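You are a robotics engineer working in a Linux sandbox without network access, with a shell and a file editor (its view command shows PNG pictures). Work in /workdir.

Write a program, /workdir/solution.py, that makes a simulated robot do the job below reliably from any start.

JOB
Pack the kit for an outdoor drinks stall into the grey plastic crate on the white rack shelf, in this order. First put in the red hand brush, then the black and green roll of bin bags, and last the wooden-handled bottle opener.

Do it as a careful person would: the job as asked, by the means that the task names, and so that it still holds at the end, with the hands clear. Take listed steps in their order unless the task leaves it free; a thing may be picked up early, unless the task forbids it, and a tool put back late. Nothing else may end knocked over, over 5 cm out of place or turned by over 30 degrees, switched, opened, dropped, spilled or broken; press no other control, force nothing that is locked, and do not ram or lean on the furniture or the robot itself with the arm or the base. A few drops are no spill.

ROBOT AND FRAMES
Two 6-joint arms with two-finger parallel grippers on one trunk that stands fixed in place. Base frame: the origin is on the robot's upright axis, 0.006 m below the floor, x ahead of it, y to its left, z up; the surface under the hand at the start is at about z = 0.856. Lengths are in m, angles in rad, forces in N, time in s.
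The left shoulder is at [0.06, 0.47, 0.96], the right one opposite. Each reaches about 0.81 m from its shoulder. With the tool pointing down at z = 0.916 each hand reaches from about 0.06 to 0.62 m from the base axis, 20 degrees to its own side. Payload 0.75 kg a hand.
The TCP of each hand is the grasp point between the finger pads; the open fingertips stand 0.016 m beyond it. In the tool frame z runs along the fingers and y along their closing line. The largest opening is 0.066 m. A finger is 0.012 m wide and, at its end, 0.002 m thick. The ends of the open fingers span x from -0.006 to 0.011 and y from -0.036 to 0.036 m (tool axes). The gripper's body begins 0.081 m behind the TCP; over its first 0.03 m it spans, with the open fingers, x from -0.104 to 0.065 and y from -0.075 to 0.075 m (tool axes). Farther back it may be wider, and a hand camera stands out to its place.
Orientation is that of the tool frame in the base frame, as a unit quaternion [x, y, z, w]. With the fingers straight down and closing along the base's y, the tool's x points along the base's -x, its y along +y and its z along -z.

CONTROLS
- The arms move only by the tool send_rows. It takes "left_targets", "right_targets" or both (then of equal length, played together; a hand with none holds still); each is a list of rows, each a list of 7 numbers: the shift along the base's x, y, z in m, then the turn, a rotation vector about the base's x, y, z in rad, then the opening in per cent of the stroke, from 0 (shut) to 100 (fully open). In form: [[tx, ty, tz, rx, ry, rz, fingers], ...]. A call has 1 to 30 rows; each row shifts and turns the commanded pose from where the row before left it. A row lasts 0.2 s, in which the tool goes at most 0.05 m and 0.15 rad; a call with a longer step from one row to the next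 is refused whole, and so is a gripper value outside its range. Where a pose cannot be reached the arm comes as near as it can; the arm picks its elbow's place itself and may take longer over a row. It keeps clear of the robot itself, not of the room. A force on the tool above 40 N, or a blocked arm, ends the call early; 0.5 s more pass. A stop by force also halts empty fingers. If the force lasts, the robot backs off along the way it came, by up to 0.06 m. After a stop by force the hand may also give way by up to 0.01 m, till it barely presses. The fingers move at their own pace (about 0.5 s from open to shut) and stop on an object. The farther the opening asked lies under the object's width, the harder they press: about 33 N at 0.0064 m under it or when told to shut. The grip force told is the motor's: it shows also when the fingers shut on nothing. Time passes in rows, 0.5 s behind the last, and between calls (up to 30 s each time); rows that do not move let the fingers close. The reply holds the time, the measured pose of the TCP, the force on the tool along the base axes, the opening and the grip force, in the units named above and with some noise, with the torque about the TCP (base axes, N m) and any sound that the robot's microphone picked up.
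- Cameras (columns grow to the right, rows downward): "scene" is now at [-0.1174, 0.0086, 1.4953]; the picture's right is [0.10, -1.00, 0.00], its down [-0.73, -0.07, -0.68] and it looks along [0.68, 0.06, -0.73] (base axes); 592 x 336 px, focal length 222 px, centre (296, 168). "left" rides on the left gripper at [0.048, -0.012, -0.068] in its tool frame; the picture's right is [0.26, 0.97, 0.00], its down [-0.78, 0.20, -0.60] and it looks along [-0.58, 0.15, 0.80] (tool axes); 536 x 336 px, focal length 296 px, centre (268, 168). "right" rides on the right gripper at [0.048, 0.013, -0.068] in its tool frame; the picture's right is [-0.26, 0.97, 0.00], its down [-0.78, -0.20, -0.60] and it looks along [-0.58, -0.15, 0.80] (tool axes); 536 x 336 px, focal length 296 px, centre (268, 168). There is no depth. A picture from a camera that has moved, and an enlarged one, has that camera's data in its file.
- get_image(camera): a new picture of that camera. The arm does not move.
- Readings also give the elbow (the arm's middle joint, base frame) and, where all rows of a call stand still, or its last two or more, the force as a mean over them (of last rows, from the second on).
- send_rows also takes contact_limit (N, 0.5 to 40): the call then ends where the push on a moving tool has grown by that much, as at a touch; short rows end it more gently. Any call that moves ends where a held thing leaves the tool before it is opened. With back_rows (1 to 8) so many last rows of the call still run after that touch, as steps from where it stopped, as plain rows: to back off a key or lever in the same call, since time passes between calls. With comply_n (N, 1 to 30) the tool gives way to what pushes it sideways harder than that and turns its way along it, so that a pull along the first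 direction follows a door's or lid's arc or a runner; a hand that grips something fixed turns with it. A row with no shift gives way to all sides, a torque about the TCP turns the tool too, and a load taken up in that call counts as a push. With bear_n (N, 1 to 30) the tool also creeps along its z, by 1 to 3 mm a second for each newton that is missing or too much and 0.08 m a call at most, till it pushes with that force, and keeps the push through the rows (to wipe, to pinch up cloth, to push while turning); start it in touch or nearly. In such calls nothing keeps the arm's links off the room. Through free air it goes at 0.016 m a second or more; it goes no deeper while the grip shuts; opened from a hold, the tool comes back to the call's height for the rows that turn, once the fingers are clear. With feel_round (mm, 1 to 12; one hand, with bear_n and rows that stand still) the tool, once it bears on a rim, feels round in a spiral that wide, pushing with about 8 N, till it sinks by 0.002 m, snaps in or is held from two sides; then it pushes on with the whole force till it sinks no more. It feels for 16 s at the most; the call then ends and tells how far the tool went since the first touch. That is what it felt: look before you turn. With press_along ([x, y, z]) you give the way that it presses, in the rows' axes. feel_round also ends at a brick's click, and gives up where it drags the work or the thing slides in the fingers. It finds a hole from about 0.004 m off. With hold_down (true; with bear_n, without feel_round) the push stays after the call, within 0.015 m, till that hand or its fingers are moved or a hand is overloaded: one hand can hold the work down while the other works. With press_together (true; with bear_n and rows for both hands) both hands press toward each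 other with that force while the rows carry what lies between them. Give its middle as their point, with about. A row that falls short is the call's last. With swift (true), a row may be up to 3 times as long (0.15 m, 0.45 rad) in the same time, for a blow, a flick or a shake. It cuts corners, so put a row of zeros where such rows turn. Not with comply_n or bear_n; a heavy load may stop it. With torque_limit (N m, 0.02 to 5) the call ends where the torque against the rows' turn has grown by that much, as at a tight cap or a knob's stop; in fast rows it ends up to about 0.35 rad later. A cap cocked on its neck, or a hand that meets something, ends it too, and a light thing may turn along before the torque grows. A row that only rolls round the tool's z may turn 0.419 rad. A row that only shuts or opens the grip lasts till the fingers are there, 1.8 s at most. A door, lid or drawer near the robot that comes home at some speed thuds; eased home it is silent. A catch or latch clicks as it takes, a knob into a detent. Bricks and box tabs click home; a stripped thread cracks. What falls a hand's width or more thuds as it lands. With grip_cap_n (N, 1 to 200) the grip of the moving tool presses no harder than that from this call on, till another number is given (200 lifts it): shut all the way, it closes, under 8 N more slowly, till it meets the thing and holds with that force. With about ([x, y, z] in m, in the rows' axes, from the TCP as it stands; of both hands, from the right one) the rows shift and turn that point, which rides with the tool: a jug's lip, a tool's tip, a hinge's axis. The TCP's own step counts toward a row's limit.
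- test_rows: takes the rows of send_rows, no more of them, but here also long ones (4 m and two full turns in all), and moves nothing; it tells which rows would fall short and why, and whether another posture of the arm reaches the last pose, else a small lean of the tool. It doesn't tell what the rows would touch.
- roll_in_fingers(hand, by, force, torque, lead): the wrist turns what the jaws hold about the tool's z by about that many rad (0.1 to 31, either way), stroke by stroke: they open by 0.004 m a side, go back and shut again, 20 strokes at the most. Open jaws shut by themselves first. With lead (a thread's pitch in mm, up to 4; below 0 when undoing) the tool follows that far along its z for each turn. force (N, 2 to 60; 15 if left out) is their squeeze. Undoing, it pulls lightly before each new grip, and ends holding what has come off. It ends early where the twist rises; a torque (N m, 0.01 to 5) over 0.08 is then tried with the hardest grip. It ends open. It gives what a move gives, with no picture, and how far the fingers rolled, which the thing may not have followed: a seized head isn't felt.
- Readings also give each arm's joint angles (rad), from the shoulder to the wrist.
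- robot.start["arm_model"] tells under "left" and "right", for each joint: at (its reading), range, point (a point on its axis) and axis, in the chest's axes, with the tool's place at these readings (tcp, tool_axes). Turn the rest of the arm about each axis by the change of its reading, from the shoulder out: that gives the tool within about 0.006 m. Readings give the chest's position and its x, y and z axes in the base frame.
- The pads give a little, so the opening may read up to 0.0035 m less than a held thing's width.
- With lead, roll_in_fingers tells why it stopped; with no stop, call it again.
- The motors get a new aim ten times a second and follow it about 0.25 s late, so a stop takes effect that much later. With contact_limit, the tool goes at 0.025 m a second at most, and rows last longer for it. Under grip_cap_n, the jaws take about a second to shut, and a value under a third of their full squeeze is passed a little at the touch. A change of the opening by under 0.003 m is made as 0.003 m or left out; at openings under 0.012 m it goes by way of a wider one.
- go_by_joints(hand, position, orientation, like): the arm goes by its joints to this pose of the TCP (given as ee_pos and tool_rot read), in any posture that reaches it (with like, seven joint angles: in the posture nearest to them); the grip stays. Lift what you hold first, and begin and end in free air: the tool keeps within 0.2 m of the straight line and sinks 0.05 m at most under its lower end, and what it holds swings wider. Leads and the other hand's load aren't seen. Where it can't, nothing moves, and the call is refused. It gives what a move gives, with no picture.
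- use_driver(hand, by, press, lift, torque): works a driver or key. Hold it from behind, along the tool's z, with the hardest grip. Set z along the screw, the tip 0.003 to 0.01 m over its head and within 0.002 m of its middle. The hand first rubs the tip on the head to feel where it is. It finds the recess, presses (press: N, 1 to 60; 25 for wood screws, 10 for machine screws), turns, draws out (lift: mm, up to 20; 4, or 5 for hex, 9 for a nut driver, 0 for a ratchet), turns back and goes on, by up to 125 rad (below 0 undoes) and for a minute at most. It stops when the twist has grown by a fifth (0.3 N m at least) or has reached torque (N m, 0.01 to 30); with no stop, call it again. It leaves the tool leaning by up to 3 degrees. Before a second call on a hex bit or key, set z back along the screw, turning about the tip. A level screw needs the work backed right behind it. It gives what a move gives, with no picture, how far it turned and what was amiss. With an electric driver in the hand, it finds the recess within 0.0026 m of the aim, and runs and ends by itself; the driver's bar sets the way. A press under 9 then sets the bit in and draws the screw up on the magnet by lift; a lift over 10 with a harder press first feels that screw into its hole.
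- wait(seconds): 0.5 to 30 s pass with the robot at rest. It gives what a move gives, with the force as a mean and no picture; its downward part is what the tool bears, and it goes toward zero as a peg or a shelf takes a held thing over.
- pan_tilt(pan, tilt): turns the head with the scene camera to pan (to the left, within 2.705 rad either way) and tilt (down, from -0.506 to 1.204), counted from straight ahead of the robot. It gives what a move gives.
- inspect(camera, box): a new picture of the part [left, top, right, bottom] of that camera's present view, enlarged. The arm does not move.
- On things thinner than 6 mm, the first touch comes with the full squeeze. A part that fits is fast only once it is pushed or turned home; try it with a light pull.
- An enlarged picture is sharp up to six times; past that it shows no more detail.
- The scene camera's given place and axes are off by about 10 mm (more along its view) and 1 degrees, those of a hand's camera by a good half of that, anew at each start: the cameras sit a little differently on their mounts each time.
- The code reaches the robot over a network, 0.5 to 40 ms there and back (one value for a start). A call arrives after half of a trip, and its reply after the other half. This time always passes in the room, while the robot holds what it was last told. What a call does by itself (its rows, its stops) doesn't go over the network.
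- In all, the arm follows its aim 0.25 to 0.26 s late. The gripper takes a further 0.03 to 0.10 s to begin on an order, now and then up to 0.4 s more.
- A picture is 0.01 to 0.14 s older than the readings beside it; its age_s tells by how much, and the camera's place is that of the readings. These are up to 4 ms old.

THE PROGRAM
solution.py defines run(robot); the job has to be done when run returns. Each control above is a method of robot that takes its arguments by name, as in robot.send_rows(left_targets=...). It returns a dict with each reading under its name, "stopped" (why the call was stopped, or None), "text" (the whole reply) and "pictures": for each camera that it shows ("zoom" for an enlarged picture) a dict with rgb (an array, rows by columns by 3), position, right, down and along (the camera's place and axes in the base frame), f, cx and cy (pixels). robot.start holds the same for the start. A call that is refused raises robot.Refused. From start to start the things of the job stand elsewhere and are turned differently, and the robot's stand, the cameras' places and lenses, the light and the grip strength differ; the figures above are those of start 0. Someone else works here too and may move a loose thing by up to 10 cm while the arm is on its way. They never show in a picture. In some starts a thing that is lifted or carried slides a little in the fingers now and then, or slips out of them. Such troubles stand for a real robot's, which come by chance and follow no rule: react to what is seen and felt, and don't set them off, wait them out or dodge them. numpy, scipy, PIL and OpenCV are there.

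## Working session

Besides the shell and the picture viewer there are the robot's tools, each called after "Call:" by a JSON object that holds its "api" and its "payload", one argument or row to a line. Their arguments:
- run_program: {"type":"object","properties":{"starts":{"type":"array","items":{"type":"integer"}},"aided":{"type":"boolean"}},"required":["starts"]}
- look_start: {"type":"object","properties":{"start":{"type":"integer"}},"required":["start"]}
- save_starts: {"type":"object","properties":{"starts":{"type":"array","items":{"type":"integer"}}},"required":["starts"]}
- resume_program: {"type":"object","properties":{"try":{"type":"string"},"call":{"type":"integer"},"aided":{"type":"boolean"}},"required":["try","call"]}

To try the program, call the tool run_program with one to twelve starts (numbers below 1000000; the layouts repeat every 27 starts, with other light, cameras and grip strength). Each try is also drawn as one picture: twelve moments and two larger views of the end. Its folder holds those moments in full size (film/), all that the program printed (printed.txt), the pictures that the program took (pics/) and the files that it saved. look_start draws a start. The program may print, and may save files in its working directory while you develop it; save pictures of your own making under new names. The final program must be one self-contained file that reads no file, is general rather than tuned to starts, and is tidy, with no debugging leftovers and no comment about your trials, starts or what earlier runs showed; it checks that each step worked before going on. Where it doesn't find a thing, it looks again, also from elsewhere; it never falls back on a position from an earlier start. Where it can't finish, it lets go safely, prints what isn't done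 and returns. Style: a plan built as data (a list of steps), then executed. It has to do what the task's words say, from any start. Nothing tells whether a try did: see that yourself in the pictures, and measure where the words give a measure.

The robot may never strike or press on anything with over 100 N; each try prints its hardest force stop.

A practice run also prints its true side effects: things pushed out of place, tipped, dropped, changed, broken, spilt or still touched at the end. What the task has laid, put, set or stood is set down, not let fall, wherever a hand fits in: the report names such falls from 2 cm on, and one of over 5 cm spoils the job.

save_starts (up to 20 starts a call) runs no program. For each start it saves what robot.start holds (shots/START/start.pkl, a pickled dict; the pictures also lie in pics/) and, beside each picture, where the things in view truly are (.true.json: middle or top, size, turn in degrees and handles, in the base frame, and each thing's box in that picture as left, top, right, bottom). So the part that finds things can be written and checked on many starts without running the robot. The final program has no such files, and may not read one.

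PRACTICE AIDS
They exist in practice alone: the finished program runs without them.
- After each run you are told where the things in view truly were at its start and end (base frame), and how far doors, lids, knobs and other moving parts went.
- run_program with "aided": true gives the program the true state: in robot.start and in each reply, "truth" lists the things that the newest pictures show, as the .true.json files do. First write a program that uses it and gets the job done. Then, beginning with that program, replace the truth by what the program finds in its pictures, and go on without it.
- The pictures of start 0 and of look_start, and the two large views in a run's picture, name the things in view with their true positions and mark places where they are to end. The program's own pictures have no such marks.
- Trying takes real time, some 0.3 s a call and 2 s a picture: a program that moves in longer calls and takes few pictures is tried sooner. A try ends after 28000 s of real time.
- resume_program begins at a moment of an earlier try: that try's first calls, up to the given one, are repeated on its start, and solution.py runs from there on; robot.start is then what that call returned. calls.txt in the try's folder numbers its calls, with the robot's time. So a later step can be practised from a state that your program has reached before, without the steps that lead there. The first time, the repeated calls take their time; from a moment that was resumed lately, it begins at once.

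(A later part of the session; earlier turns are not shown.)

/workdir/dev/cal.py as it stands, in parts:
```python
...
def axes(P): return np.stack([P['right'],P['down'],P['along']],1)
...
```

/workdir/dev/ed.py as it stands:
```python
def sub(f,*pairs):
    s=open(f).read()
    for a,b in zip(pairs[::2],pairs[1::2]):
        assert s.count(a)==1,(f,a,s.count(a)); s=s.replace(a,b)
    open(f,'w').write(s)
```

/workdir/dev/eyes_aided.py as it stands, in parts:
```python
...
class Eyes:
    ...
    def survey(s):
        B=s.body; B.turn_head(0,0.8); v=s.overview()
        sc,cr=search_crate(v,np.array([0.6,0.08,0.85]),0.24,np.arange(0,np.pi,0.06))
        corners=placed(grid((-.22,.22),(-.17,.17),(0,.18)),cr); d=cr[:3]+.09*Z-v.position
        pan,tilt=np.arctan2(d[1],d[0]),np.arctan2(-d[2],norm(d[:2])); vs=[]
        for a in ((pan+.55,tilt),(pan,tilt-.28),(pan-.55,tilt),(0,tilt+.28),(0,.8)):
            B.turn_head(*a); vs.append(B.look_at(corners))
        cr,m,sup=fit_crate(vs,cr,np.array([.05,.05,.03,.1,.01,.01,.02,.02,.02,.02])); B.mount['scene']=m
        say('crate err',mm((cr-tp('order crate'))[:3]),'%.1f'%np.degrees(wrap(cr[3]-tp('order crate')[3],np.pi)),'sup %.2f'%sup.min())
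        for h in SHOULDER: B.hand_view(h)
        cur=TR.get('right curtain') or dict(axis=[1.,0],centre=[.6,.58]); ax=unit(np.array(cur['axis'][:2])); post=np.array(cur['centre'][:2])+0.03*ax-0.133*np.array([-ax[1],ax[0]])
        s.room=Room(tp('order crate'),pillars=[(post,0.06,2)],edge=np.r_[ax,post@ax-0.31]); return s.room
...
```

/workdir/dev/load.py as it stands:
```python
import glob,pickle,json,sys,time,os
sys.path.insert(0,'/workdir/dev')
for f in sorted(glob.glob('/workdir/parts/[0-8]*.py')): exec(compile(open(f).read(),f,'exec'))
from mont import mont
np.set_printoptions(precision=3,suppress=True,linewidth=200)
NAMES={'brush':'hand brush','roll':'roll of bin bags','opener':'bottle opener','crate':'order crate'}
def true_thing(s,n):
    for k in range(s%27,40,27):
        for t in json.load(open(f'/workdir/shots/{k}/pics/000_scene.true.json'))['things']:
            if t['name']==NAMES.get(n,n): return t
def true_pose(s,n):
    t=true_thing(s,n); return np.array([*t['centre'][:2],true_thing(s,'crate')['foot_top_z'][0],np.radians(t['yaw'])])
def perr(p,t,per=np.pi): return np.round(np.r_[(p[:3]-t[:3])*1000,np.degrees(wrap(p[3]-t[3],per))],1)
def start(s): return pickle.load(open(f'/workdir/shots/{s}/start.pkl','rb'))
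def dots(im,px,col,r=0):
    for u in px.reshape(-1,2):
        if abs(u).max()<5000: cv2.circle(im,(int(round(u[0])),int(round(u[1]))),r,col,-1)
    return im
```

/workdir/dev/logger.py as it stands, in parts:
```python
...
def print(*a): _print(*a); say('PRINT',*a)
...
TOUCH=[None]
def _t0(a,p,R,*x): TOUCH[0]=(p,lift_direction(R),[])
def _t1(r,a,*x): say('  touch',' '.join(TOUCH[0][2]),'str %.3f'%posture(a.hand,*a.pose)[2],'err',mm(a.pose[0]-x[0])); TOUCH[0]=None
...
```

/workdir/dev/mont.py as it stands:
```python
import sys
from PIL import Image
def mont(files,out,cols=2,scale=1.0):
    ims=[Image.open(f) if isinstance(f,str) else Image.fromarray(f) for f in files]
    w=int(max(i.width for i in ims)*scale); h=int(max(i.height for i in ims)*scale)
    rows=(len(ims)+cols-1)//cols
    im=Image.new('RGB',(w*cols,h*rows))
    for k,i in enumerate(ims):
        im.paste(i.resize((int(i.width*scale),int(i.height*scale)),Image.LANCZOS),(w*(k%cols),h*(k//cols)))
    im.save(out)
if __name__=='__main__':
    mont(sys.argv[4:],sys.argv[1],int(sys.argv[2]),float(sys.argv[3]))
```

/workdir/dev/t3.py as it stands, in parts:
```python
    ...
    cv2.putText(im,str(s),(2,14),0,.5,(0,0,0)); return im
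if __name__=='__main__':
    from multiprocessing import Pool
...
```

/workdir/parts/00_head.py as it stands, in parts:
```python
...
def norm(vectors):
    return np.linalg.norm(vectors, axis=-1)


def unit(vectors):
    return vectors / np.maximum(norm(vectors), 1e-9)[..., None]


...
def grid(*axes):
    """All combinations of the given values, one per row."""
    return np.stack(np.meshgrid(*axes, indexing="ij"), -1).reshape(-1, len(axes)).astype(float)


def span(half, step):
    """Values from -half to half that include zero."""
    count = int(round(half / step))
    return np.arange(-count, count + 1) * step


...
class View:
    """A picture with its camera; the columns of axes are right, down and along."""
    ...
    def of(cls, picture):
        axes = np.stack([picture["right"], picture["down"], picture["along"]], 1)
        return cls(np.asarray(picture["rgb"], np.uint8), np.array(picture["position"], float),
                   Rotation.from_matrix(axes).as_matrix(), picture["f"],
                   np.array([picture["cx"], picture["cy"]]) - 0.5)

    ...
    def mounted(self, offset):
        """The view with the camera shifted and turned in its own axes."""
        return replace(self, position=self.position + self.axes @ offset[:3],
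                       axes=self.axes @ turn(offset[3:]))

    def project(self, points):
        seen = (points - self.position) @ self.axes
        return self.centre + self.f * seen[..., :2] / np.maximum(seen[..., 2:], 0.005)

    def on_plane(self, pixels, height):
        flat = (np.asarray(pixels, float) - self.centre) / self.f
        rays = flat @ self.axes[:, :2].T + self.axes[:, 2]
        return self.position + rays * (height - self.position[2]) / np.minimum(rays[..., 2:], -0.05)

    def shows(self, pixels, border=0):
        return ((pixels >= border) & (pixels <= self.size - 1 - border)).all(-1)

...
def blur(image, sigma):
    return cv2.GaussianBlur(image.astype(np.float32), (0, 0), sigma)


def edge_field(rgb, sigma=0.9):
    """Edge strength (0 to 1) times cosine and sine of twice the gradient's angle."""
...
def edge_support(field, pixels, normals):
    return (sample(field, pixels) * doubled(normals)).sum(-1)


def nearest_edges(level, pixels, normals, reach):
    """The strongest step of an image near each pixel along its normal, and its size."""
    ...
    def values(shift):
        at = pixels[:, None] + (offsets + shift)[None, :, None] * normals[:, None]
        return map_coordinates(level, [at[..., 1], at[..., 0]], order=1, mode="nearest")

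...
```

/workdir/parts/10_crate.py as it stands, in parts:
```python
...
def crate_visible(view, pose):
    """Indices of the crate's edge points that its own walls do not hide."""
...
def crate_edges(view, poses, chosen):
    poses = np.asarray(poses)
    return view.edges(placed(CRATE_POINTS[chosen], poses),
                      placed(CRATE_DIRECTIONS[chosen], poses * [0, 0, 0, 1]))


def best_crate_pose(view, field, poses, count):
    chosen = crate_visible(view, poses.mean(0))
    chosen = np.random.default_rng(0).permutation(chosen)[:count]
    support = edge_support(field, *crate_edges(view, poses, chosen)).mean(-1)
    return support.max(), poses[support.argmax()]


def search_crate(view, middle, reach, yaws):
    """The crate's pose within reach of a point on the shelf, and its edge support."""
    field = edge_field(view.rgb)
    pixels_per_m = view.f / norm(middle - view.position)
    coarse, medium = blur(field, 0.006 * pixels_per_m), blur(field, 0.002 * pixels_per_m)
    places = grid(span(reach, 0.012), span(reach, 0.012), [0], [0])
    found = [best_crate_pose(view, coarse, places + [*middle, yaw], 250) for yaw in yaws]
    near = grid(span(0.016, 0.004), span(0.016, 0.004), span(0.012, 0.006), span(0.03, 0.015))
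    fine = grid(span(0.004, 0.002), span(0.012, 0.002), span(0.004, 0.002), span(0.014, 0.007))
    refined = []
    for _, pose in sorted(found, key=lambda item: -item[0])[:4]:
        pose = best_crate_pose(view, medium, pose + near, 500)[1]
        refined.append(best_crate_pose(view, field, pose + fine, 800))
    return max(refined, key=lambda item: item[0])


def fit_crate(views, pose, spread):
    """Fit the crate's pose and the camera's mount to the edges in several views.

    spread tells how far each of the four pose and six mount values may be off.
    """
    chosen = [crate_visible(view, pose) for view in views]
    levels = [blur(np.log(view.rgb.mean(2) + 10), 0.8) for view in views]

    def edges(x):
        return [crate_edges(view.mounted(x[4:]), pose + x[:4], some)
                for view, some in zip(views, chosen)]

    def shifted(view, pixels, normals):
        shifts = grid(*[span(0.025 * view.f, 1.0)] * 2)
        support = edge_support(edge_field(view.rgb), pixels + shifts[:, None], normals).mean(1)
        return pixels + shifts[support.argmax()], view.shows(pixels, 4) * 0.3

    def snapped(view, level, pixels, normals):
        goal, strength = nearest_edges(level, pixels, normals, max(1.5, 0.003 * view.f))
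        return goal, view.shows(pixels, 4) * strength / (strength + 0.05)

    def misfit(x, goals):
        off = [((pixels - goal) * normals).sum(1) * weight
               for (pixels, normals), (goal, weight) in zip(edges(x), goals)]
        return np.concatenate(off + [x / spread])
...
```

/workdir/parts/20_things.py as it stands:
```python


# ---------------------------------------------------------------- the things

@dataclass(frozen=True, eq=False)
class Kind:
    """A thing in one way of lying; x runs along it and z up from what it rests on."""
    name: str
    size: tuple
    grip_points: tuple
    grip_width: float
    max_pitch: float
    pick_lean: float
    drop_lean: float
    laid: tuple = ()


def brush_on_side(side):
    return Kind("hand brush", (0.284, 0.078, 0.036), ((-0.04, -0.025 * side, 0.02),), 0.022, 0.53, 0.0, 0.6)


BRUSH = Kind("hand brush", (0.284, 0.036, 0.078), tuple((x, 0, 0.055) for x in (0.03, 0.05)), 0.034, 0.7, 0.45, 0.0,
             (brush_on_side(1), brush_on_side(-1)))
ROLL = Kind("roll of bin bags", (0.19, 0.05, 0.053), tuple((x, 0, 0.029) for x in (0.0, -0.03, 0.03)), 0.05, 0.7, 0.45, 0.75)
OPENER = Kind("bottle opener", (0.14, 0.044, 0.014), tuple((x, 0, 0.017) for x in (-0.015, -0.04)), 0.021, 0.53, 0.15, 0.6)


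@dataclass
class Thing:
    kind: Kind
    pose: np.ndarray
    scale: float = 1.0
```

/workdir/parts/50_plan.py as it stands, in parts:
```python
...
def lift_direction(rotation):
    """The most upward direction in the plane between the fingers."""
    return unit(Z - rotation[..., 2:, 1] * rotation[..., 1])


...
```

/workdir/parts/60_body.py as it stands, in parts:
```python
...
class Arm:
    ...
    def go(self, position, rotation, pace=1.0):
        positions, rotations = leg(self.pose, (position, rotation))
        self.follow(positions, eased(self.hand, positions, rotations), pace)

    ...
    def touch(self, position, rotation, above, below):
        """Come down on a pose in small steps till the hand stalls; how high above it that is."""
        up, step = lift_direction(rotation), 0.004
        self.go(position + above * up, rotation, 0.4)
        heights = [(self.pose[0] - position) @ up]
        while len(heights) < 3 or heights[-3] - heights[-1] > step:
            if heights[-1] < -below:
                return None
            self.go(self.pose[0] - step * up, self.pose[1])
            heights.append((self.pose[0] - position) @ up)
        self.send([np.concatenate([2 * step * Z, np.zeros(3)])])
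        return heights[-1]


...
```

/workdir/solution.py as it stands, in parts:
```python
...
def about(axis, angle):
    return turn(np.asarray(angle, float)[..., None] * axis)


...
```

Call:
{"api": "run_program", "payload": {
  "starts": [13,22,24],
  "aided": true
}}

```text
start 13: the program ran to its end; ended at 261 s after 156 calls; force stops 0; side effects: none; picture: runs/011_start13/film.png
truly, at the start (base frame, m): hand brush middle [0.283, 0.192, 0.881], turned -64.0 degrees; order crate middle [0.562, 0.122, 0.927], turned -93.0 degrees; roll of bin bags middle [0.567, -0.249, 0.868], turned 171.0 degrees; bottle opener middle [0.3, -0.074, 0.849], turned 74.0 degrees; right curtain middle [0.459, 0.596, 1.201], slid to 0.6446 (shut 0.0, open 0.806); bean packet middle [0.476, 0.464, 0.902], turned -85.0 degrees
truly, at the end (base frame, m): hand brush middle [0.669, 0.117, 0.872], turned 87.0 degrees; order crate middle [0.585, 0.118, 0.927], turned -94.0 degrees; roll of bin bags middle [0.535, 0.067, 0.88], turned 119.0 degrees; bottle opener middle [0.576, 0.169, 0.861], turned 103.0 degrees; right curtain middle [0.459, 0.596, 1.201], slid to 0.6446 (shut 0.0, open 0.806); bean packet middle [0.476, 0.464, 0.902], turned -85.0 degrees
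truly, parts that move: right curtain slides from 0 (shut) to 806 (open) mm: 644.6 at the start, 644.6 to 644.6 on the way, 644.6 at the end; ring pull turns from 0 (shut) to 85 (open) degrees: -0 at the start, -0 to -0 on the way, -0 at the end; ring pull turns from 0 (shut) to 85 (open) degrees: -0 at the start, -0 to -0 on the way, -0 at the end; ring pull turns from 0 (shut) to 85 (open) degrees: -0 at the start, -0 to -0 on the way, -0 at the end
The brush, the bin bags and the opener are in the crate.

start 22: the program ran to its end; ended at 344 s after 217 calls; force stops 0; side effects: none; picture: runs/011_start22/film.png
truly, at the start (base frame, m): hand brush middle [0.362, 0.244, 0.884], turned -70.0 degrees; order crate middle [0.691, 0.171, 0.93], turned 77.0 degrees; roll of bin bags middle [0.539, -0.187, 0.872], turned 41.0 degrees; bottle opener middle [0.374, -0.111, 0.852], turned 79.0 degrees; ring pull middle [0.641, -0.517, 1.009], turned to -0.0 degrees (shut 0.0, open 85.0); ring pull middle [0.614, -0.613, 1.009], turned to -0.0 degrees (shut 0.0, open 85.0); wheat beer can middle [0.642, -0.517, 0.929], turned -104.0 degrees; wheat beer can middle [0.615, -0.613, 0.929], turned -112.0 degrees
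truly, at the end (base frame, m): hand brush middle [0.769, 0.133, 0.875], turned 78.0 degrees; order crate middle [0.685, 0.169, 0.93], turned 78.0 degrees; roll of bin bags middle [0.668, 0.258, 0.884], turned -73.0 degrees; bottle opener middle [0.624, 0.109, 0.864], turned 154.0 degrees; right curtain middle [0.582, 0.612, 1.204], slid to 0.6446 (shut 0.0, open 0.806); ring pull middle [0.614, -0.613, 1.009], turned to -0.0 degrees (shut 0.0, open 85.0); ring pull middle [0.641, -0.517, 1.009], turned to -0.0 degrees (shut 0.0, open 85.0); bean packet middle [0.581, 0.479, 0.905], turned -92.0 degrees
truly, parts that move: ring pull turns from 0 (shut) to 85 (open) degrees: -0 at the start, -0 to -0 on the way, -0 at the end; ring pull turns from 0 (shut) to 85 (open) degrees: -0 at the start, -0 to -0 on the way, -0 at the end; right curtain slides from 0 (shut) to 806 (open) mm: 644.6 at the start, 644.6 to 644.6 on the way, 644.6 at the end; ring pull turns from 0 (shut) to 85 (open) degrees: -0 at the start, -0 to -0 on the way, -0 at the end; ring pull turns from 0 (shut) to 85 (open) degrees: -0 at the start, -0 to -0 on the way, -0 at the end
The brush, the bin bags and the opener are in the crate.

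start 24: the program ran to its end; ended at 335 s after 195 calls; force stops 0; side effects: none; picture: runs/011_start24/film.png
truly, at the start (base frame, m): hand brush middle [0.269, 0.218, 0.881], turned -73.0 degrees; order crate middle [0.516, 0.131, 0.927], turned -95.0 degrees; roll of bin bags middle [0.512, -0.204, 0.869], turned 146.0 degrees; bottle opener middle [0.304, -0.036, 0.849], turned -85.0 degrees; right curtain middle [0.45, 0.598, 1.201], slid to 0.6446 (shut 0.0, open 0.806); bean packet middle [0.467, 0.465, 0.902], turned -85.0 degrees; ring pull middle [0.661, -0.513, 1.006], turned to -0.0 degrees (shut 0.0, open 85.0); ring pull middle [0.647, -0.612, 1.006], turned to -0.0 degrees (shut 0.0, open 85.0); bean packet middle [0.467, 0.465, 0.757], turned -79.0 degrees; wheat beer can middle [0.662, -0.513, 0.926], turned -97.0 degrees; wheat beer can middle [0.648, -0.612, 0.926], turned -105.0 degrees
truly, at the end (base frame, m): hand brush middle [0.616, 0.12, 0.872], turned 88.0 degrees; order crate middle [0.523, 0.133, 0.927], turned -95.0 degrees; roll of bin bags middle [0.49, 0.059, 0.881], turned 116.0 degrees; bottle opener middle [0.511, 0.206, 0.861], turned -64.0 degrees; right curtain middle [0.45, 0.598, 1.201], slid to 0.6446 (shut 0.0, open 0.806); bean packet middle [0.467, 0.465, 0.902], turned -85.0 degrees
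truly, parts that move: right curtain slides from 0 (shut) to 806 (open) mm: 644.6 at the start, 644.6 to 644.6 on the way, 644.6 at the end; ring pull turns from 0 (shut) to 85 (open) degrees: -0 at the start, -0 to -0 on the way, -0 at the end; ring pull turns from 0 (shut) to 85 (open) degrees: -0 at the start, -0 to -0 on the way, -0 at the end; ring pull turns from 0 (shut) to 85 (open) degrees: -0 at the start, -0 to -0 on the way, -0 at the end
Looking again: the bottle opener is not in the fingers
The brush, the bin bags and the opener are in the crate.
```

```bash
cd /workdir; tail -n 70 runs/011_start*/out.txt
```

```text
==> runs/011_start13/out.txt <==
crate err [4 -3 9] -0.1 sup 0.50
t=19 hand brush left crate cost 0/13 pitch 0 lean 0.00 -0.65 exp [30 0 16] from [283 192 842 -1117] to [642 128 854 1518]
   lifted rel [29 -4 16] tilt 0 foot [41] w [36]
  touch 27 25 22 17 14 11 9 4 -1 -4 -7 -9 -12 -14 -16 -15 str 0.570 err [21 -11 -3]
   down rel [28 -1 32] tilt 41 foot [-22] w [36]
  rest [-9 -27 18] 0 tilt 90 crate [22 -4 0 -17]
  CRATE MOVED [22 -4 0 -17]
t=89 roll of bin bags right relay cost 0/9 pitch -30 lean 0.00 0.00 exp [-1 0 2] from [567 -249 842 2985] to [320 120 842 3927]
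   lifted rel [-0 -9 -0] tilt 4 foot [38] w [50]
  touch 24 20 16 11 6 2 1 -0 -0 str 0.558 err [2 1 -0]
   down rel [5 -17 6] tilt 0 foot [0] w [50]
  rest [-9 -15 26] 1 tilt 2 crate [0 0 0 0]
t=151 roll of bin bags left crate cost 0/6 pitch -30 lean 0.00 0.30 exp [1 -0 2] from [316 137 842 -2339] to [541 71 854 2025]
   lifted rel [3 1 1] tilt 2 foot [41] w [49]
  touch 20 19 14 11 4 1 -3 -4 -6 -6 str 0.565 err [-4 0 -5]
   down rel [-5 0 -5] tilt 19 foot [7] w [47]
  rest [-1 8 26] 3 tilt 2 crate [1 0 0 17]
t=204 bottle opener left crate cost 1/3 pitch -30 lean 0.00 0.00 exp [18 -0 1] from [300 -74 842 1292] to [578 169 854 1763]
  touch 16 11 7 3 1 0 1 str 0.534 err [-1 1 1]
   lifted rel [17 -0 2] tilt 1 foot [43] w [22]
  touch 21 16 12 7 5 1 -0 -0 -0 str 0.552 err [-2 -1 -0]
   down rel [19 -0 0] tilt 1 foot [12] w [22]
  rest [1 1 7] 2 tilt 0 crate [1 0 0 0]
PRINT The brush, the bin bags and the opener are in the crate.

==> runs/011_start22/out.txt <==
crate err [-33 -4 10] 1.9 sup 0.38
SLIDE [-75 0 0] 1.1 left [691 171 845 1344]
  CRATE MOVED [-67 6 0 -17]
  slid [-67 6 0] [624 177 845 1326]
t=42 hand brush left crate cost 1/25 pitch 0 lean 0.15 -0.65 exp [50 0 16] from [362 244 845 -1222] to [680 153 857 1326]
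   lifted rel [49 -3 13] tilt 1 foot [43] w [35]
  touch 22 18 14 10 8 5 2 -1 -4 -7 -11 -14 -16 -19 -21 -23 -25 -27 -30 -30 -30 str 0.584 err [34 -13 -9]
   down rel [52 -4 12] tilt 52 foot [-9] w [35]
  rest [-7 -33 18] 0 tilt 90 crate [2 0 0 0]
t=113 roll of bin bags right relay cost 0/14 pitch 20 lean 0.00 0.00 exp [1 0 2] from [539 -187 845 716] to [340 30 845 1178]
   lifted rel [0 4 0] tilt 2 foot [38] w [48]
  touch 23 20 15 12 7 3 -1 -2 -3 -3 str 0.514 err [-1 1 -3]
   down rel [-2 5 -0] tilt 2 foot [-1] w [48]
  rest [2 6 27] 2 tilt 2 crate [2 0 0 0]
t=161 roll of bin bags left crate cost 1/10 pitch 30 lean -0.15 0.00 exp [27 0 -13] from [335 34 845 1204] to [612 252 857 4992]
   lifted rel [34 -0 -1] tilt 28 foot [-14] w [48]
  touch 18 14 10 7 1 -2 -7 -9 -9 -9 str 0.559 err [-0 2 -9]
   down rel [30 -3 -29] tilt 20 foot [6] w [45]
  rest [-12 4 27] -1 tilt 2 crate [2 0 0 0]
t=215 bottle opener right relay cost 0/6 pitch 0 lean 0.00 0.00 exp [15 -0 10] from [374 -111 845 1379] to [340 -60 845 1571]
  touch 16 12 8 4 1 1 1 str 0.475 err [0 -0 1]
   lifted rel [15 -1 10] tilt 1 foot [43] w [20]
  touch 22 18 14 11 6 2 1 1 1 str 0.494 err [-1 1 1]
   down rel [15 -1 11] tilt 1 foot [0] w [20]
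  rest [1 2 7] 4 tilt 0 crate [2 0 0 0]
t=263 bottle opener left crate cost 0/3 pitch -20 lean 0.00 0.15 exp [18 -0 4] from [338 -59 845 1641] to [568 119 857 2635]
  touch 15 10 8 3 -0 -0 -0 str 0.555 err [-1 -1 -0]
   lifted rel [18 -2 4] tilt 1 foot [49] w [20]
  touch 20 19 14 10 5 2 -0 -0 0 str 0.571 err [1 2 -0]
   down rel [20 -2 4] tilt 10 foot [10] w [20]
  rest [3 1 7] 2 tilt 0 crate [2 0 0 0]
SLIDE [67 -6 -0] 1.1 left [624 177 845 1326]
  CRATE MOVED [61 -8 0 35]
  slid [-6 -2 0] [685 169 845 1361]
PRINT The brush, the bin bags and the opener are in the crate.

==> runs/011_start24/out.txt <==
crate err [-1 -0 2] -0.1 sup 0.63
t=17 hand brush left crate cost 1/13 pitch 0 lean 0.15 -0.65 exp [30 0 16] from [269 218 842 -1274] to [586 125 854 1484]
   lifted rel [28 -5 13] tilt 1 foot [43] w [35]
  touch 22 18 15 12 9 7 3 0 -4 -7 -9 -11 -13 -13 str 0.520 err [17 -7 -3]
   down rel [30 -1 12] tilt 44 foot [-7] w [35]
  rest [-6 -22 18] 3 tilt 90 crate [-1 0 0 0]
t=88 roll of bin bags right relay cost 0/10 pitch -30 lean 0.00 0.15 exp [1 -0 2] from [512 -204 842 2548] to [280 150 842 4320]
   lifted rel [-1 8 -2] tilt 8 foot [45] w [49]
  touch 22 16 13 9 3 1 -2 -3 -3 str 0.566 err [0 0 -3]
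   down rel [-10 7 2] tilt 20 foot [-5] w [49]
  rest [-9 -1 27] -2 tilt 2 crate [-1 0 0 0]
t=142 roll of bin bags left crate cost 1/6 pitch -20 lean 0.15 0.15 exp [-1 0 2] from [283 159 842 -1990] to [480 64 854 2007]
   lifted rel [0 -3 1] tilt 4 foot [41] w [49]
  touch 20 18 14 10 5 3 -1 -4 -6 -7 -7 str 0.541 err [0 -1 -7]
   down rel [7 1 -2] tilt 4 foot [11] w [49]
  rest [-6 3 27] 1 tilt 2 crate [-1 0 0 0]
SLIDE [45 0 0] 0.0 left [516 131 842 -1658]
  CRATE MOVED [39 -2 0 0]
  slid [39 -2 0] [555 129 842 -1658]
t=227 bottle opener left crate cost 1/2 pitch 0 lean 0.15 0.00 exp [-15 0 10] from [304 -36 842 -1484] to [541 200 854 -1134]
  touch 10 9 7 7 str 0.545 err [-3 3 7]
PRINT Looking again: the bottle opener is not in the fingers
   down rel [-17 4 24] tilt 0 foot [0] w [0]
t=256 bottle opener left crate cost 1/2 pitch 0 lean 0.15 0.00 exp [-15 0 10] from [306 -36 842 -1449] to [541 200 854 -1134]
  touch 15 11 6 3 0 0 0 str 0.547 err [0 -0 0]
   lifted rel [-15 -3 11] tilt 10 foot [42] w [19]
  touch 23 20 17 12 9 6 1 0 0 0 str 0.548 err [1 0 0]
   down rel [-14 -1 11] tilt 0 foot [12] w [19]
  rest [-1 0 7] 1 tilt 0 crate [0 0 0 0]
SLIDE [-39 2 -0] 0.0 left [555 129 842 -1658]
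  CRATE MOVED [-32 4 0 0]
  slid [7 2 0] [523 133 842 -1658]
PRINT The brush, the bin bags and the opener are in the crate.
```

```bash
cd /workdir; export OMP_NUM_THREADS=1 OPENBLAS_NUM_THREADS=1; sed -i "s#parts/\[0-8\]\*.py#parts/[0-6]*.py#" dev/load.py; cat >> dev/load.py <<'E'
def log(run): return pickle.load(open(f'/workdir/runs/{os.path.basename(run)}/log.pkl','rb'))
def tpose(e,n):
    t=e['truth'][NAMES.get(n,n)]; return np.array([*t['centre'][:2],e['truth']['order crate']['foot_top_z'][0],np.radians(t['yaw'])])
def raw(e): return View.of(list(e['pics'].values())[0])
def mm(v): return '['+' '.join('%.0f'%(1000*x) for x in np.ravel(v))+']'
E
cat > dev/t10.py <<'E'
from load import *
ims=[]
for run in ('007_start0','007_start12','011_start13','011_start22','011_start24'):
    L=log(run); t=tpose(L[0],'crate'); v=raw(L[0]); vs=[raw(e) for e in L[1:6]]
    sc,c0=search_crate(v,np.array([0.6,0.08,0.85]),0.24,np.arange(0,np.pi,0.06))
    sp=np.array([.05,.05,.03,.1,.01,.01,.02,.02,.02,.02])
    c,m,sup=fit_crate(vs,c0,sp); print(run,'search %.2f'%sc,perr(c0,t),'fit',perr(c,t),mm(m),sup)
    for k in (0,4):
        w=vs[k].mounted(m); 
        if run[-2:] in('12','13','22'): ims.append(dots(np.uint8(255*(w.rgb/255)**.7),crate_edges(w,c,crate_visible(w,c))[0],(255,255,0)))
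    c,m,sup=fit_crate(vs,t,sp*np.r_[.001,.001,.001,.05,[1]*6]); print('   true',perr(c,t),mm(m),sup)
mont(ims,'pics/a.png',2)
E
python dev/t10.py
```

```text
007_start0 search 0.66 [ -8.   -8.  -10.   -0.7] fit [ 1.2  2.1 -0.7 -0.5] [-0 -13 0 -0 -11 0] [0.642 0.589 0.643 0.632 0.627]
   true [ 0.1  0.1 -0.  -0.6] [-0 -12 -0 1 -9 1] [0.617 0.601 0.67  0.625 0.624]
007_start12 search 0.49 [-7. 13. 21.  0.] fit [ 3.2  6.9  9.  -0.8] [-14 -2 12 -2 22 2] [0.406 0.422 0.581 0.6   0.616]
   true [-0.  -0.  -0.   0.3] [11 0 17 -10 3 -4] [0.644 0.456 0.451 0.596 0.598]
011_start13 search 0.73 [  4.  -10.    4.   -1.1] fit [ 3.7 -2.6  9.1 -0.1] [2 -7 -4 -3 -9 -16] [0.495 0.708 0.674 0.714 0.716]
   true [-0.  -0.   0.  -0.5] [-9 1 -4 -4 0 -15] [0.739 0.7   0.725 0.722 0.724]
011_start22 search 0.52 [-29.   -7.  -11.    1.6] fit [-33.1  -3.7   9.6   1.9] [-2 -4 -15 9 0 -3] [0.52  0.471 0.383 0.478 0.485]
   true [0.3 0.  0.  0.5] [4 3 -12 25 3 1] [0.644 0.59  0.72  0.762 0.735]
011_start24 search 0.67 [-8.  17.   4.   1.9] fit [-1.3 -0.3  2.3 -0.1] [-4 -11 -2 -11 23 18] [0.663 0.632 0.659 0.68  0.671]
   true [-0.5 -0.   0.  -0.1] [-3 -11 -1 -12 22 18] [0.652 0.635 0.646 0.678 0.663]
```

View /workdir/pics/a.png

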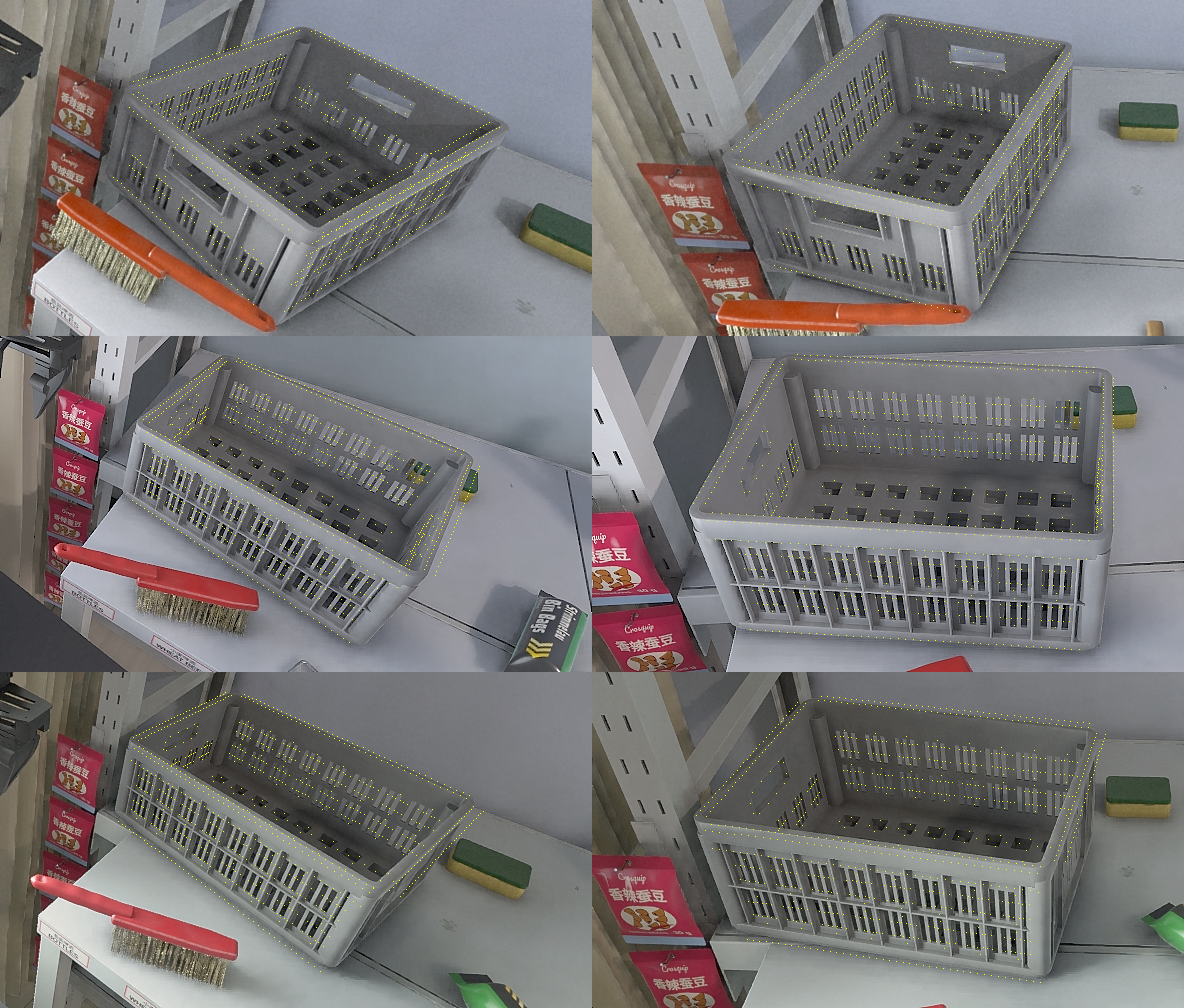

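```bash
cd /workdir; export OMP_NUM_THREADS=1 OPENBLAS_NUM_THREADS=1; python - <<'E'
import sys; sys.path.insert(0,'/workdir/dev')
from ed import sub
s=open('parts/10_crate.py').read()
s=s[:s.index("def search_crate")]+'''def search_crate(view, middle, reach, yaws):
    """The crate's pose within reach of a point on the shelf, and its edge support."""
    field = edge_field(view.rgb)
    pixels_per_m = view.f / norm(middle - view.position)
    coarse, medium = blur(field, 0.006 * pixels_per_m), blur(field, 0.002 * pixels_per_m)
    places = grid(span(reach, 0.012), span(reach, 0.012), [0], [0])
    found = [best_crate_pose(view, coarse, places + [*middle, yaw], 250) for yaw in yaws]
    sight = (middle - view.position) / (middle - view.position)[2]
    near = grid(span(0.032, 0.004), span(0.016, 0.004), span(0.018, 0.009), span(0.03, 0.015))
    fine = grid(span(0.004, 0.002), span(0.012, 0.002), span(0.006, 0.003), span(0.014, 0.007))
    refined = []
    for _, pose in sorted(found, key=lambda item: -item[0])[:4]:
        for steps, edges, count in ((near, medium, 500), (fine, field, 800)):
            along_sight = steps[:, 2:3] * [*sight[:2], 0, 0]
            support, pose = best_crate_pose(view, edges, pose + steps + along_sight, count)
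        refined.append((support, pose))
    return max(refined, key=lambda item: item[0])


def crate_support(view, pose):
    pixels, normals = crate_edges(view, pose, crate_visible(view, pose))
    return edge_support(edge_field(view.rgb), pixels, normals).mean()


MOUNT_SPREAD = np.array([0.01, 0.01, 0.02, 0.02, 0.02, 0.02])


def mount_from_features(views):
    """The camera's mount that makes the features in views from several head poses agree."""
    sift, matcher = cv2.SIFT_create(1500, contrastThreshold=0.02), cv2.BFMatcher()
    features = [sift.detectAndCompute(cv2.cvtColor(view.rgb, cv2.COLOR_RGB2GRAY), None) for view in views]
    pairs = []
    for (a, (keys_a, looks_a)), (b, (keys_b, looks_b)) in itertools.combinations(zip(views, features), 2):
        if min(len(keys_a), len(keys_b)) < 2:
            continue
        pixels = np.reshape([(keys_a[best.queryIdx].pt, keys_b[best.trainIdx].pt) for best, second
                             in matcher.knnMatch(looks_a, looks_b, k=2) if best.distance < 0.7 * second.distance],
                            (-1, 2, 2))
        close = norm(b.project(a.position + 0.85 * a.rays(pixels[:, 0])) - pixels[:, 1]) < 0.06 * b.f
        pairs.append((a, b, pixels[close]))

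    def misfit(mount):
        off = [mount / MOUNT_SPREAD]
        for a, b, pixels in pairs:
            a, b = a.mounted(mount), b.mounted(mount)
            near, far = (b.project(a.position + depth * a.rays(pixels[:, 0])) for depth in (0.6, 1.3))
            share = np.clip(((pixels[:, 1] - near) * unit(far - near)).sum(1) / norm(far - near), 0, 1)
            off.append((near + share[:, None] * (far - near) - pixels[:, 1]).ravel())
        return np.concatenate(off)

    mount = np.zeros(6)
    for loss in ("soft_l1", "cauchy"):
        mount = least_squares(misfit, mount, x_scale=MOUNT_SPREAD, loss=loss, f_scale=0.7).x
    return mount


def fit_crate(views, pose, mount):
    """Refine the crate's pose and the camera's mount on the crate's edges in several views."""
    chosen = [crate_visible(view, pose) for view in views]
    levels = [blur(np.log(view.rgb.mean(2) + 10), 0.8) for view in views]
    spread = np.concatenate([[0.05, 0.05, 0.03, 0.1], MOUNT_SPREAD])

    def edges(x):
        return [crate_edges(view.mounted(x[4:]), pose + x[:4], some) for view, some in zip(views, chosen)]

    def snapped(view, level, pixels, normals):
        goal, strength = nearest_edges(level, pixels, normals, max(1.5, 0.003 * view.f))
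        return goal, view.shows(pixels, 4) * strength / (strength + 0.05)

    def misfit(x, goals):
        off = [((pixels - goal) * normals).sum(1) * weight
               for (pixels, normals), (goal, weight) in zip(edges(x), goals)]
        return np.concatenate(off + [x / spread])

    x = np.concatenate([np.zeros(4), mount])
    for _ in range(8):
        goals = [snapped(view, level, *seen) for view, level, seen in zip(views, levels, edges(x))]
        x = least_squares(misfit, x, args=(goals,), x_scale=spread, loss="soft_l1", f_scale=0.5, max_nfev=6).x
    return pose + x[:4], x[4:]
'''
open('parts/10_crate.py','w').write(s)
sub('parts/00_head.py','''    def on_plane(self, pixels, height):
        flat = (np.asarray(pixels, float) - self.centre) / self.f
        rays = flat @ self.axes[:, :2].T + self.axes[:, 2]
''','''    def rays(self, pixels):
        return unit((pixels - self.centre) / self.f @ self.axes[:, :2].T + self.axes[:, 2])

    def on_plane(self, pixels, height):
        rays = self.rays(pixels)
''')
sub('parts/60_body.py','''        up, step = lift_direction(rotation), 0.004
        self.go(position + above * up, rotation, 0.4)
        heights = [(self.pose[0] - position) @ up]
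        while len(heights) < 3 or heights[-3] - heights[-1] > step:
            if heights[-1] < -below:
                return None
            self.go(self.pose[0] - step * up, self.pose[1])
            heights.append((self.pose[0] - position) @ up)
''','''        step = 0.004
        self.go(position + above * Z, rotation, 0.4)
        heights = [self.pose[0][2] - position[2]]
        while len(heights) < 4 or heights[-4] - heights[-1] > step or heights[-2] - heights[-1] > step / 3:
            if heights[-1] < -below:
                return None
            self.go(self.pose[0] - step * Z, self.pose[1])
            heights.append(self.pose[0][2] - position[2])
''')
sub('parts/20_things.py',"tuple((x, 0, 0.029) for x in (0.0, -0.03, 0.03)), 0.05, 0.7, 0.45, 0.75)","((0, 0, 0.029),), 0.05, 0.7, 0.3, 0.6)")
sub('dev/logger.py',"TOUCH[0]=(p,lift_direction(R),[])","TOUCH[0]=(p,Z,[])")
E
cat > dev/t10.py <<'E'
from load import *
def one(run):
    L=log(run); t=tpose(L[0],'crate'); v=raw(L[0]); vs=[raw(e) for e in L[1:6]]; t0=time.time()
    sc,c0=search_crate(v,np.array([0.6,0.08,0.85]),0.24,np.arange(0,np.pi,0.06))
    m=mount_from_features(vs)
    s1,c1=search_crate(vs[-1].mounted(m),np.r_[c0[:2],.85],.06,c0[3]+span(.09,.045))
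    c,m2=fit_crate(vs,c1,m)
    print(os.path.basename(run),'%.2f'%sc,perr(c0,t),mm(m),'%.2f'%s1,perr(c1,t),'fit',perr(c,t),mm(m2),'%.2f'%min(crate_support(w.mounted(m2),c) for w in vs),'%.0fs'%(time.time()-t0),flush=True)
if __name__=='__main__':
    from multiprocessing import Pool
    with Pool(2) as P: P.map(one,sys.argv[1:],1)
E
python dev/t10.py runs/007* runs/011*
```

```text
007_start0 0.65 [ -5.4  -7.3 -12.   -0.7] [1 -1 -23 6 -12 1] 0.60 [-20.9   2.1  12.   -0.7] fit [-17.   14.    0.7   0.1] [-5 -5 -15 -5 -17 -7] 0.25 8s
007_start12 0.55 [-19.5  10.   29.    0. ] [-0 5 -4 -8 14 -2] 0.63 [-24.4  -1.3  17.   -0.4] fit [-22.4   2.4  19.4  -0.1] [-1 4 -2 -6 12 -4] 0.22 8s
011_start22 0.59 [-16.5   4.  -19.    0.4] [-4 7 -30 28 11 1] 0.73 [-10.1   1.2   8.    0.3] fit [-10.8  -1.1  -5.3   0.1] [-0 14 -20 23 8 5] 0.61 8s
011_start13 0.72 [ 6.6 -9.3  2.  -1.1] [-6 7 -23 -1 1 -14] 0.67 [-14.6  -1.7  11.   -0.6] fit [-12.8  -3.4   5.5  -1. ] [-12 5 -18 -8 8 -10] 0.41 8s
011_start24 0.67 [-8.7 15.4  5.   1.4] [-2 -3 -19 -9 22 18] 0.66 [-17.5  -1.3  11.    0.1] fit [-13.9   3.3   2.9  -0.1] [-6 -5 -12 -17 22 19] 0.19 7s
```

```bash
cd /workdir; export OMP_NUM_THREADS=1 OPENBLAS_NUM_THREADS=1; python - <<'E'
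s=open('parts/10_crate.py').read()
s=s[:s.index("MOUNT_SPREAD")]+'''def fit_crate(views, pose):
    """Fit the crate's pose and the head camera's mount to the edges in several views."""
    chosen = [crate_visible(view, pose) for view in views]
    levels = [blur(np.log(view.rgb.mean(2) + 10), 0.8) for view in views]
    spread = np.array([0.05, 0.05, 0.03, 0.1, 0.01, 0.01, 0.02, 0.02, 0.02, 0.02])

    def edges(x):
        return [crate_edges(view.mounted(x[4:]), pose + x[:4], some) for view, some in zip(views, chosen)]

    def aligned(view, level, pixels, normals):
        field, middle, best = edge_field(view.rgb), pixels.mean(0), (-np.inf, None)
        shifts = grid(*[span(0.025 * view.f, 1.0)] * 2)
        for angle, scale in grid(span(0.012, 0.012), 1 + span(0.012, 0.012)):
            turned = middle + scale * (pixels - middle) @ about(Z, angle)[:2, :2]
            support = edge_support(field, turned[::3] + shifts[:, None], normals[::3]).mean(1)
            best = max(best, (support.max(), turned + shifts[support.argmax()]), key=lambda item: item[0])
        return best[1], view.shows(pixels, 4) * 0.3

    def snapped(view, level, pixels, normals):
        goal, strength = nearest_edges(level, pixels, normals, max(1.5, 0.003 * view.f))
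        return goal, view.shows(pixels, 4) * strength / (strength + 0.05)

    def misfit(x, goals):
        off = [((pixels - goal) * normals).sum(1) * weight
               for (pixels, normals), (goal, weight) in zip(edges(x), goals)]
        return np.concatenate(off + [x / spread])

    x = np.zeros(10)
    for match in ([aligned] + [snapped] * 4) * 2 + [snapped] * 2:
        goals = [match(view, level, *seen) for view, level, seen in zip(views, levels, edges(x))]
        x = least_squares(misfit, x, args=(goals,), x_scale=spread, loss="soft_l1", f_scale=0.5, max_nfev=6).x
    return pose + x[:4], x[4:]
'''
open('parts/10_crate.py','w').write(s)
import sys; sys.path.insert(0,'/workdir/dev')
from ed import sub
sub('dev/eyes_aided.py',"cr,m,sup=fit_crate(vs,cr,np.array([.05,.05,.03,.1,.01,.01,.02,.02,.02,.02]));","cr,m=fit_crate(vs,cr); sup=np.array([crate_support(w.mounted(m),cr) for w in vs]);")
E
cat > dev/t10.py <<'E'
from load import *
def one(run):
    L=log(run); t=tpose(L[0],'crate'); v=raw(L[0]); vs=[raw(e) for e in L[1:6]]; t0=time.time()
    sc,c0=search_crate(v,np.array([0.6,0.08,0.85]),0.24,np.arange(0,np.pi,0.06))
    c,m2=fit_crate(vs,c0)
    print(os.path.basename(run),'%.2f'%sc,perr(c0,t),'fit',perr(c,t),mm(m2),'%.2f'%min(crate_support(w.mounted(m2),c) for w in vs),'%.0fs'%(time.time()-t0),flush=True)
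if __name__=='__main__':
    from multiprocessing import Pool
    with Pool(2) as P: P.map(one,sys.argv[1:],1)
E
python dev/t10.py runs/007* runs/011*; cat parts/[0-6]*.py dev/eyes_aided.py parts/7*.py dev/logger.py > solution.py
```

```text
007_start12 0.55 [-19.5  10.   29.    0. ] fit [-5.7 -0.5  3.  -0.3] [0 1 21 -9 14 -2] 0.63 7s
007_start0 0.65 [ -5.4  -7.3 -12.   -0.7] fit [ 1.2  2.  -0.8 -0.5] [-0 -13 0 -0 -11 0] 0.59 7s
011_start13 0.72 [ 6.6 -9.3  2.  -1.1] fit [-0.6 -0.9  1.5 -0.5] [-8 1 -4 -4 1 -15] 0.71 7s
011_start22 0.59 [-16.5   4.  -19.    0.4] fit [-2.   2.8  0.9  0.3] [-5 4 -17 26 10 1] 0.70 7s
011_start24 0.67 [-8.7 15.4  5.   1.4] fit [-1.3 -0.3  2.3 -0.1] [-4 -11 -2 -12 23 18] 0.63 6s
```

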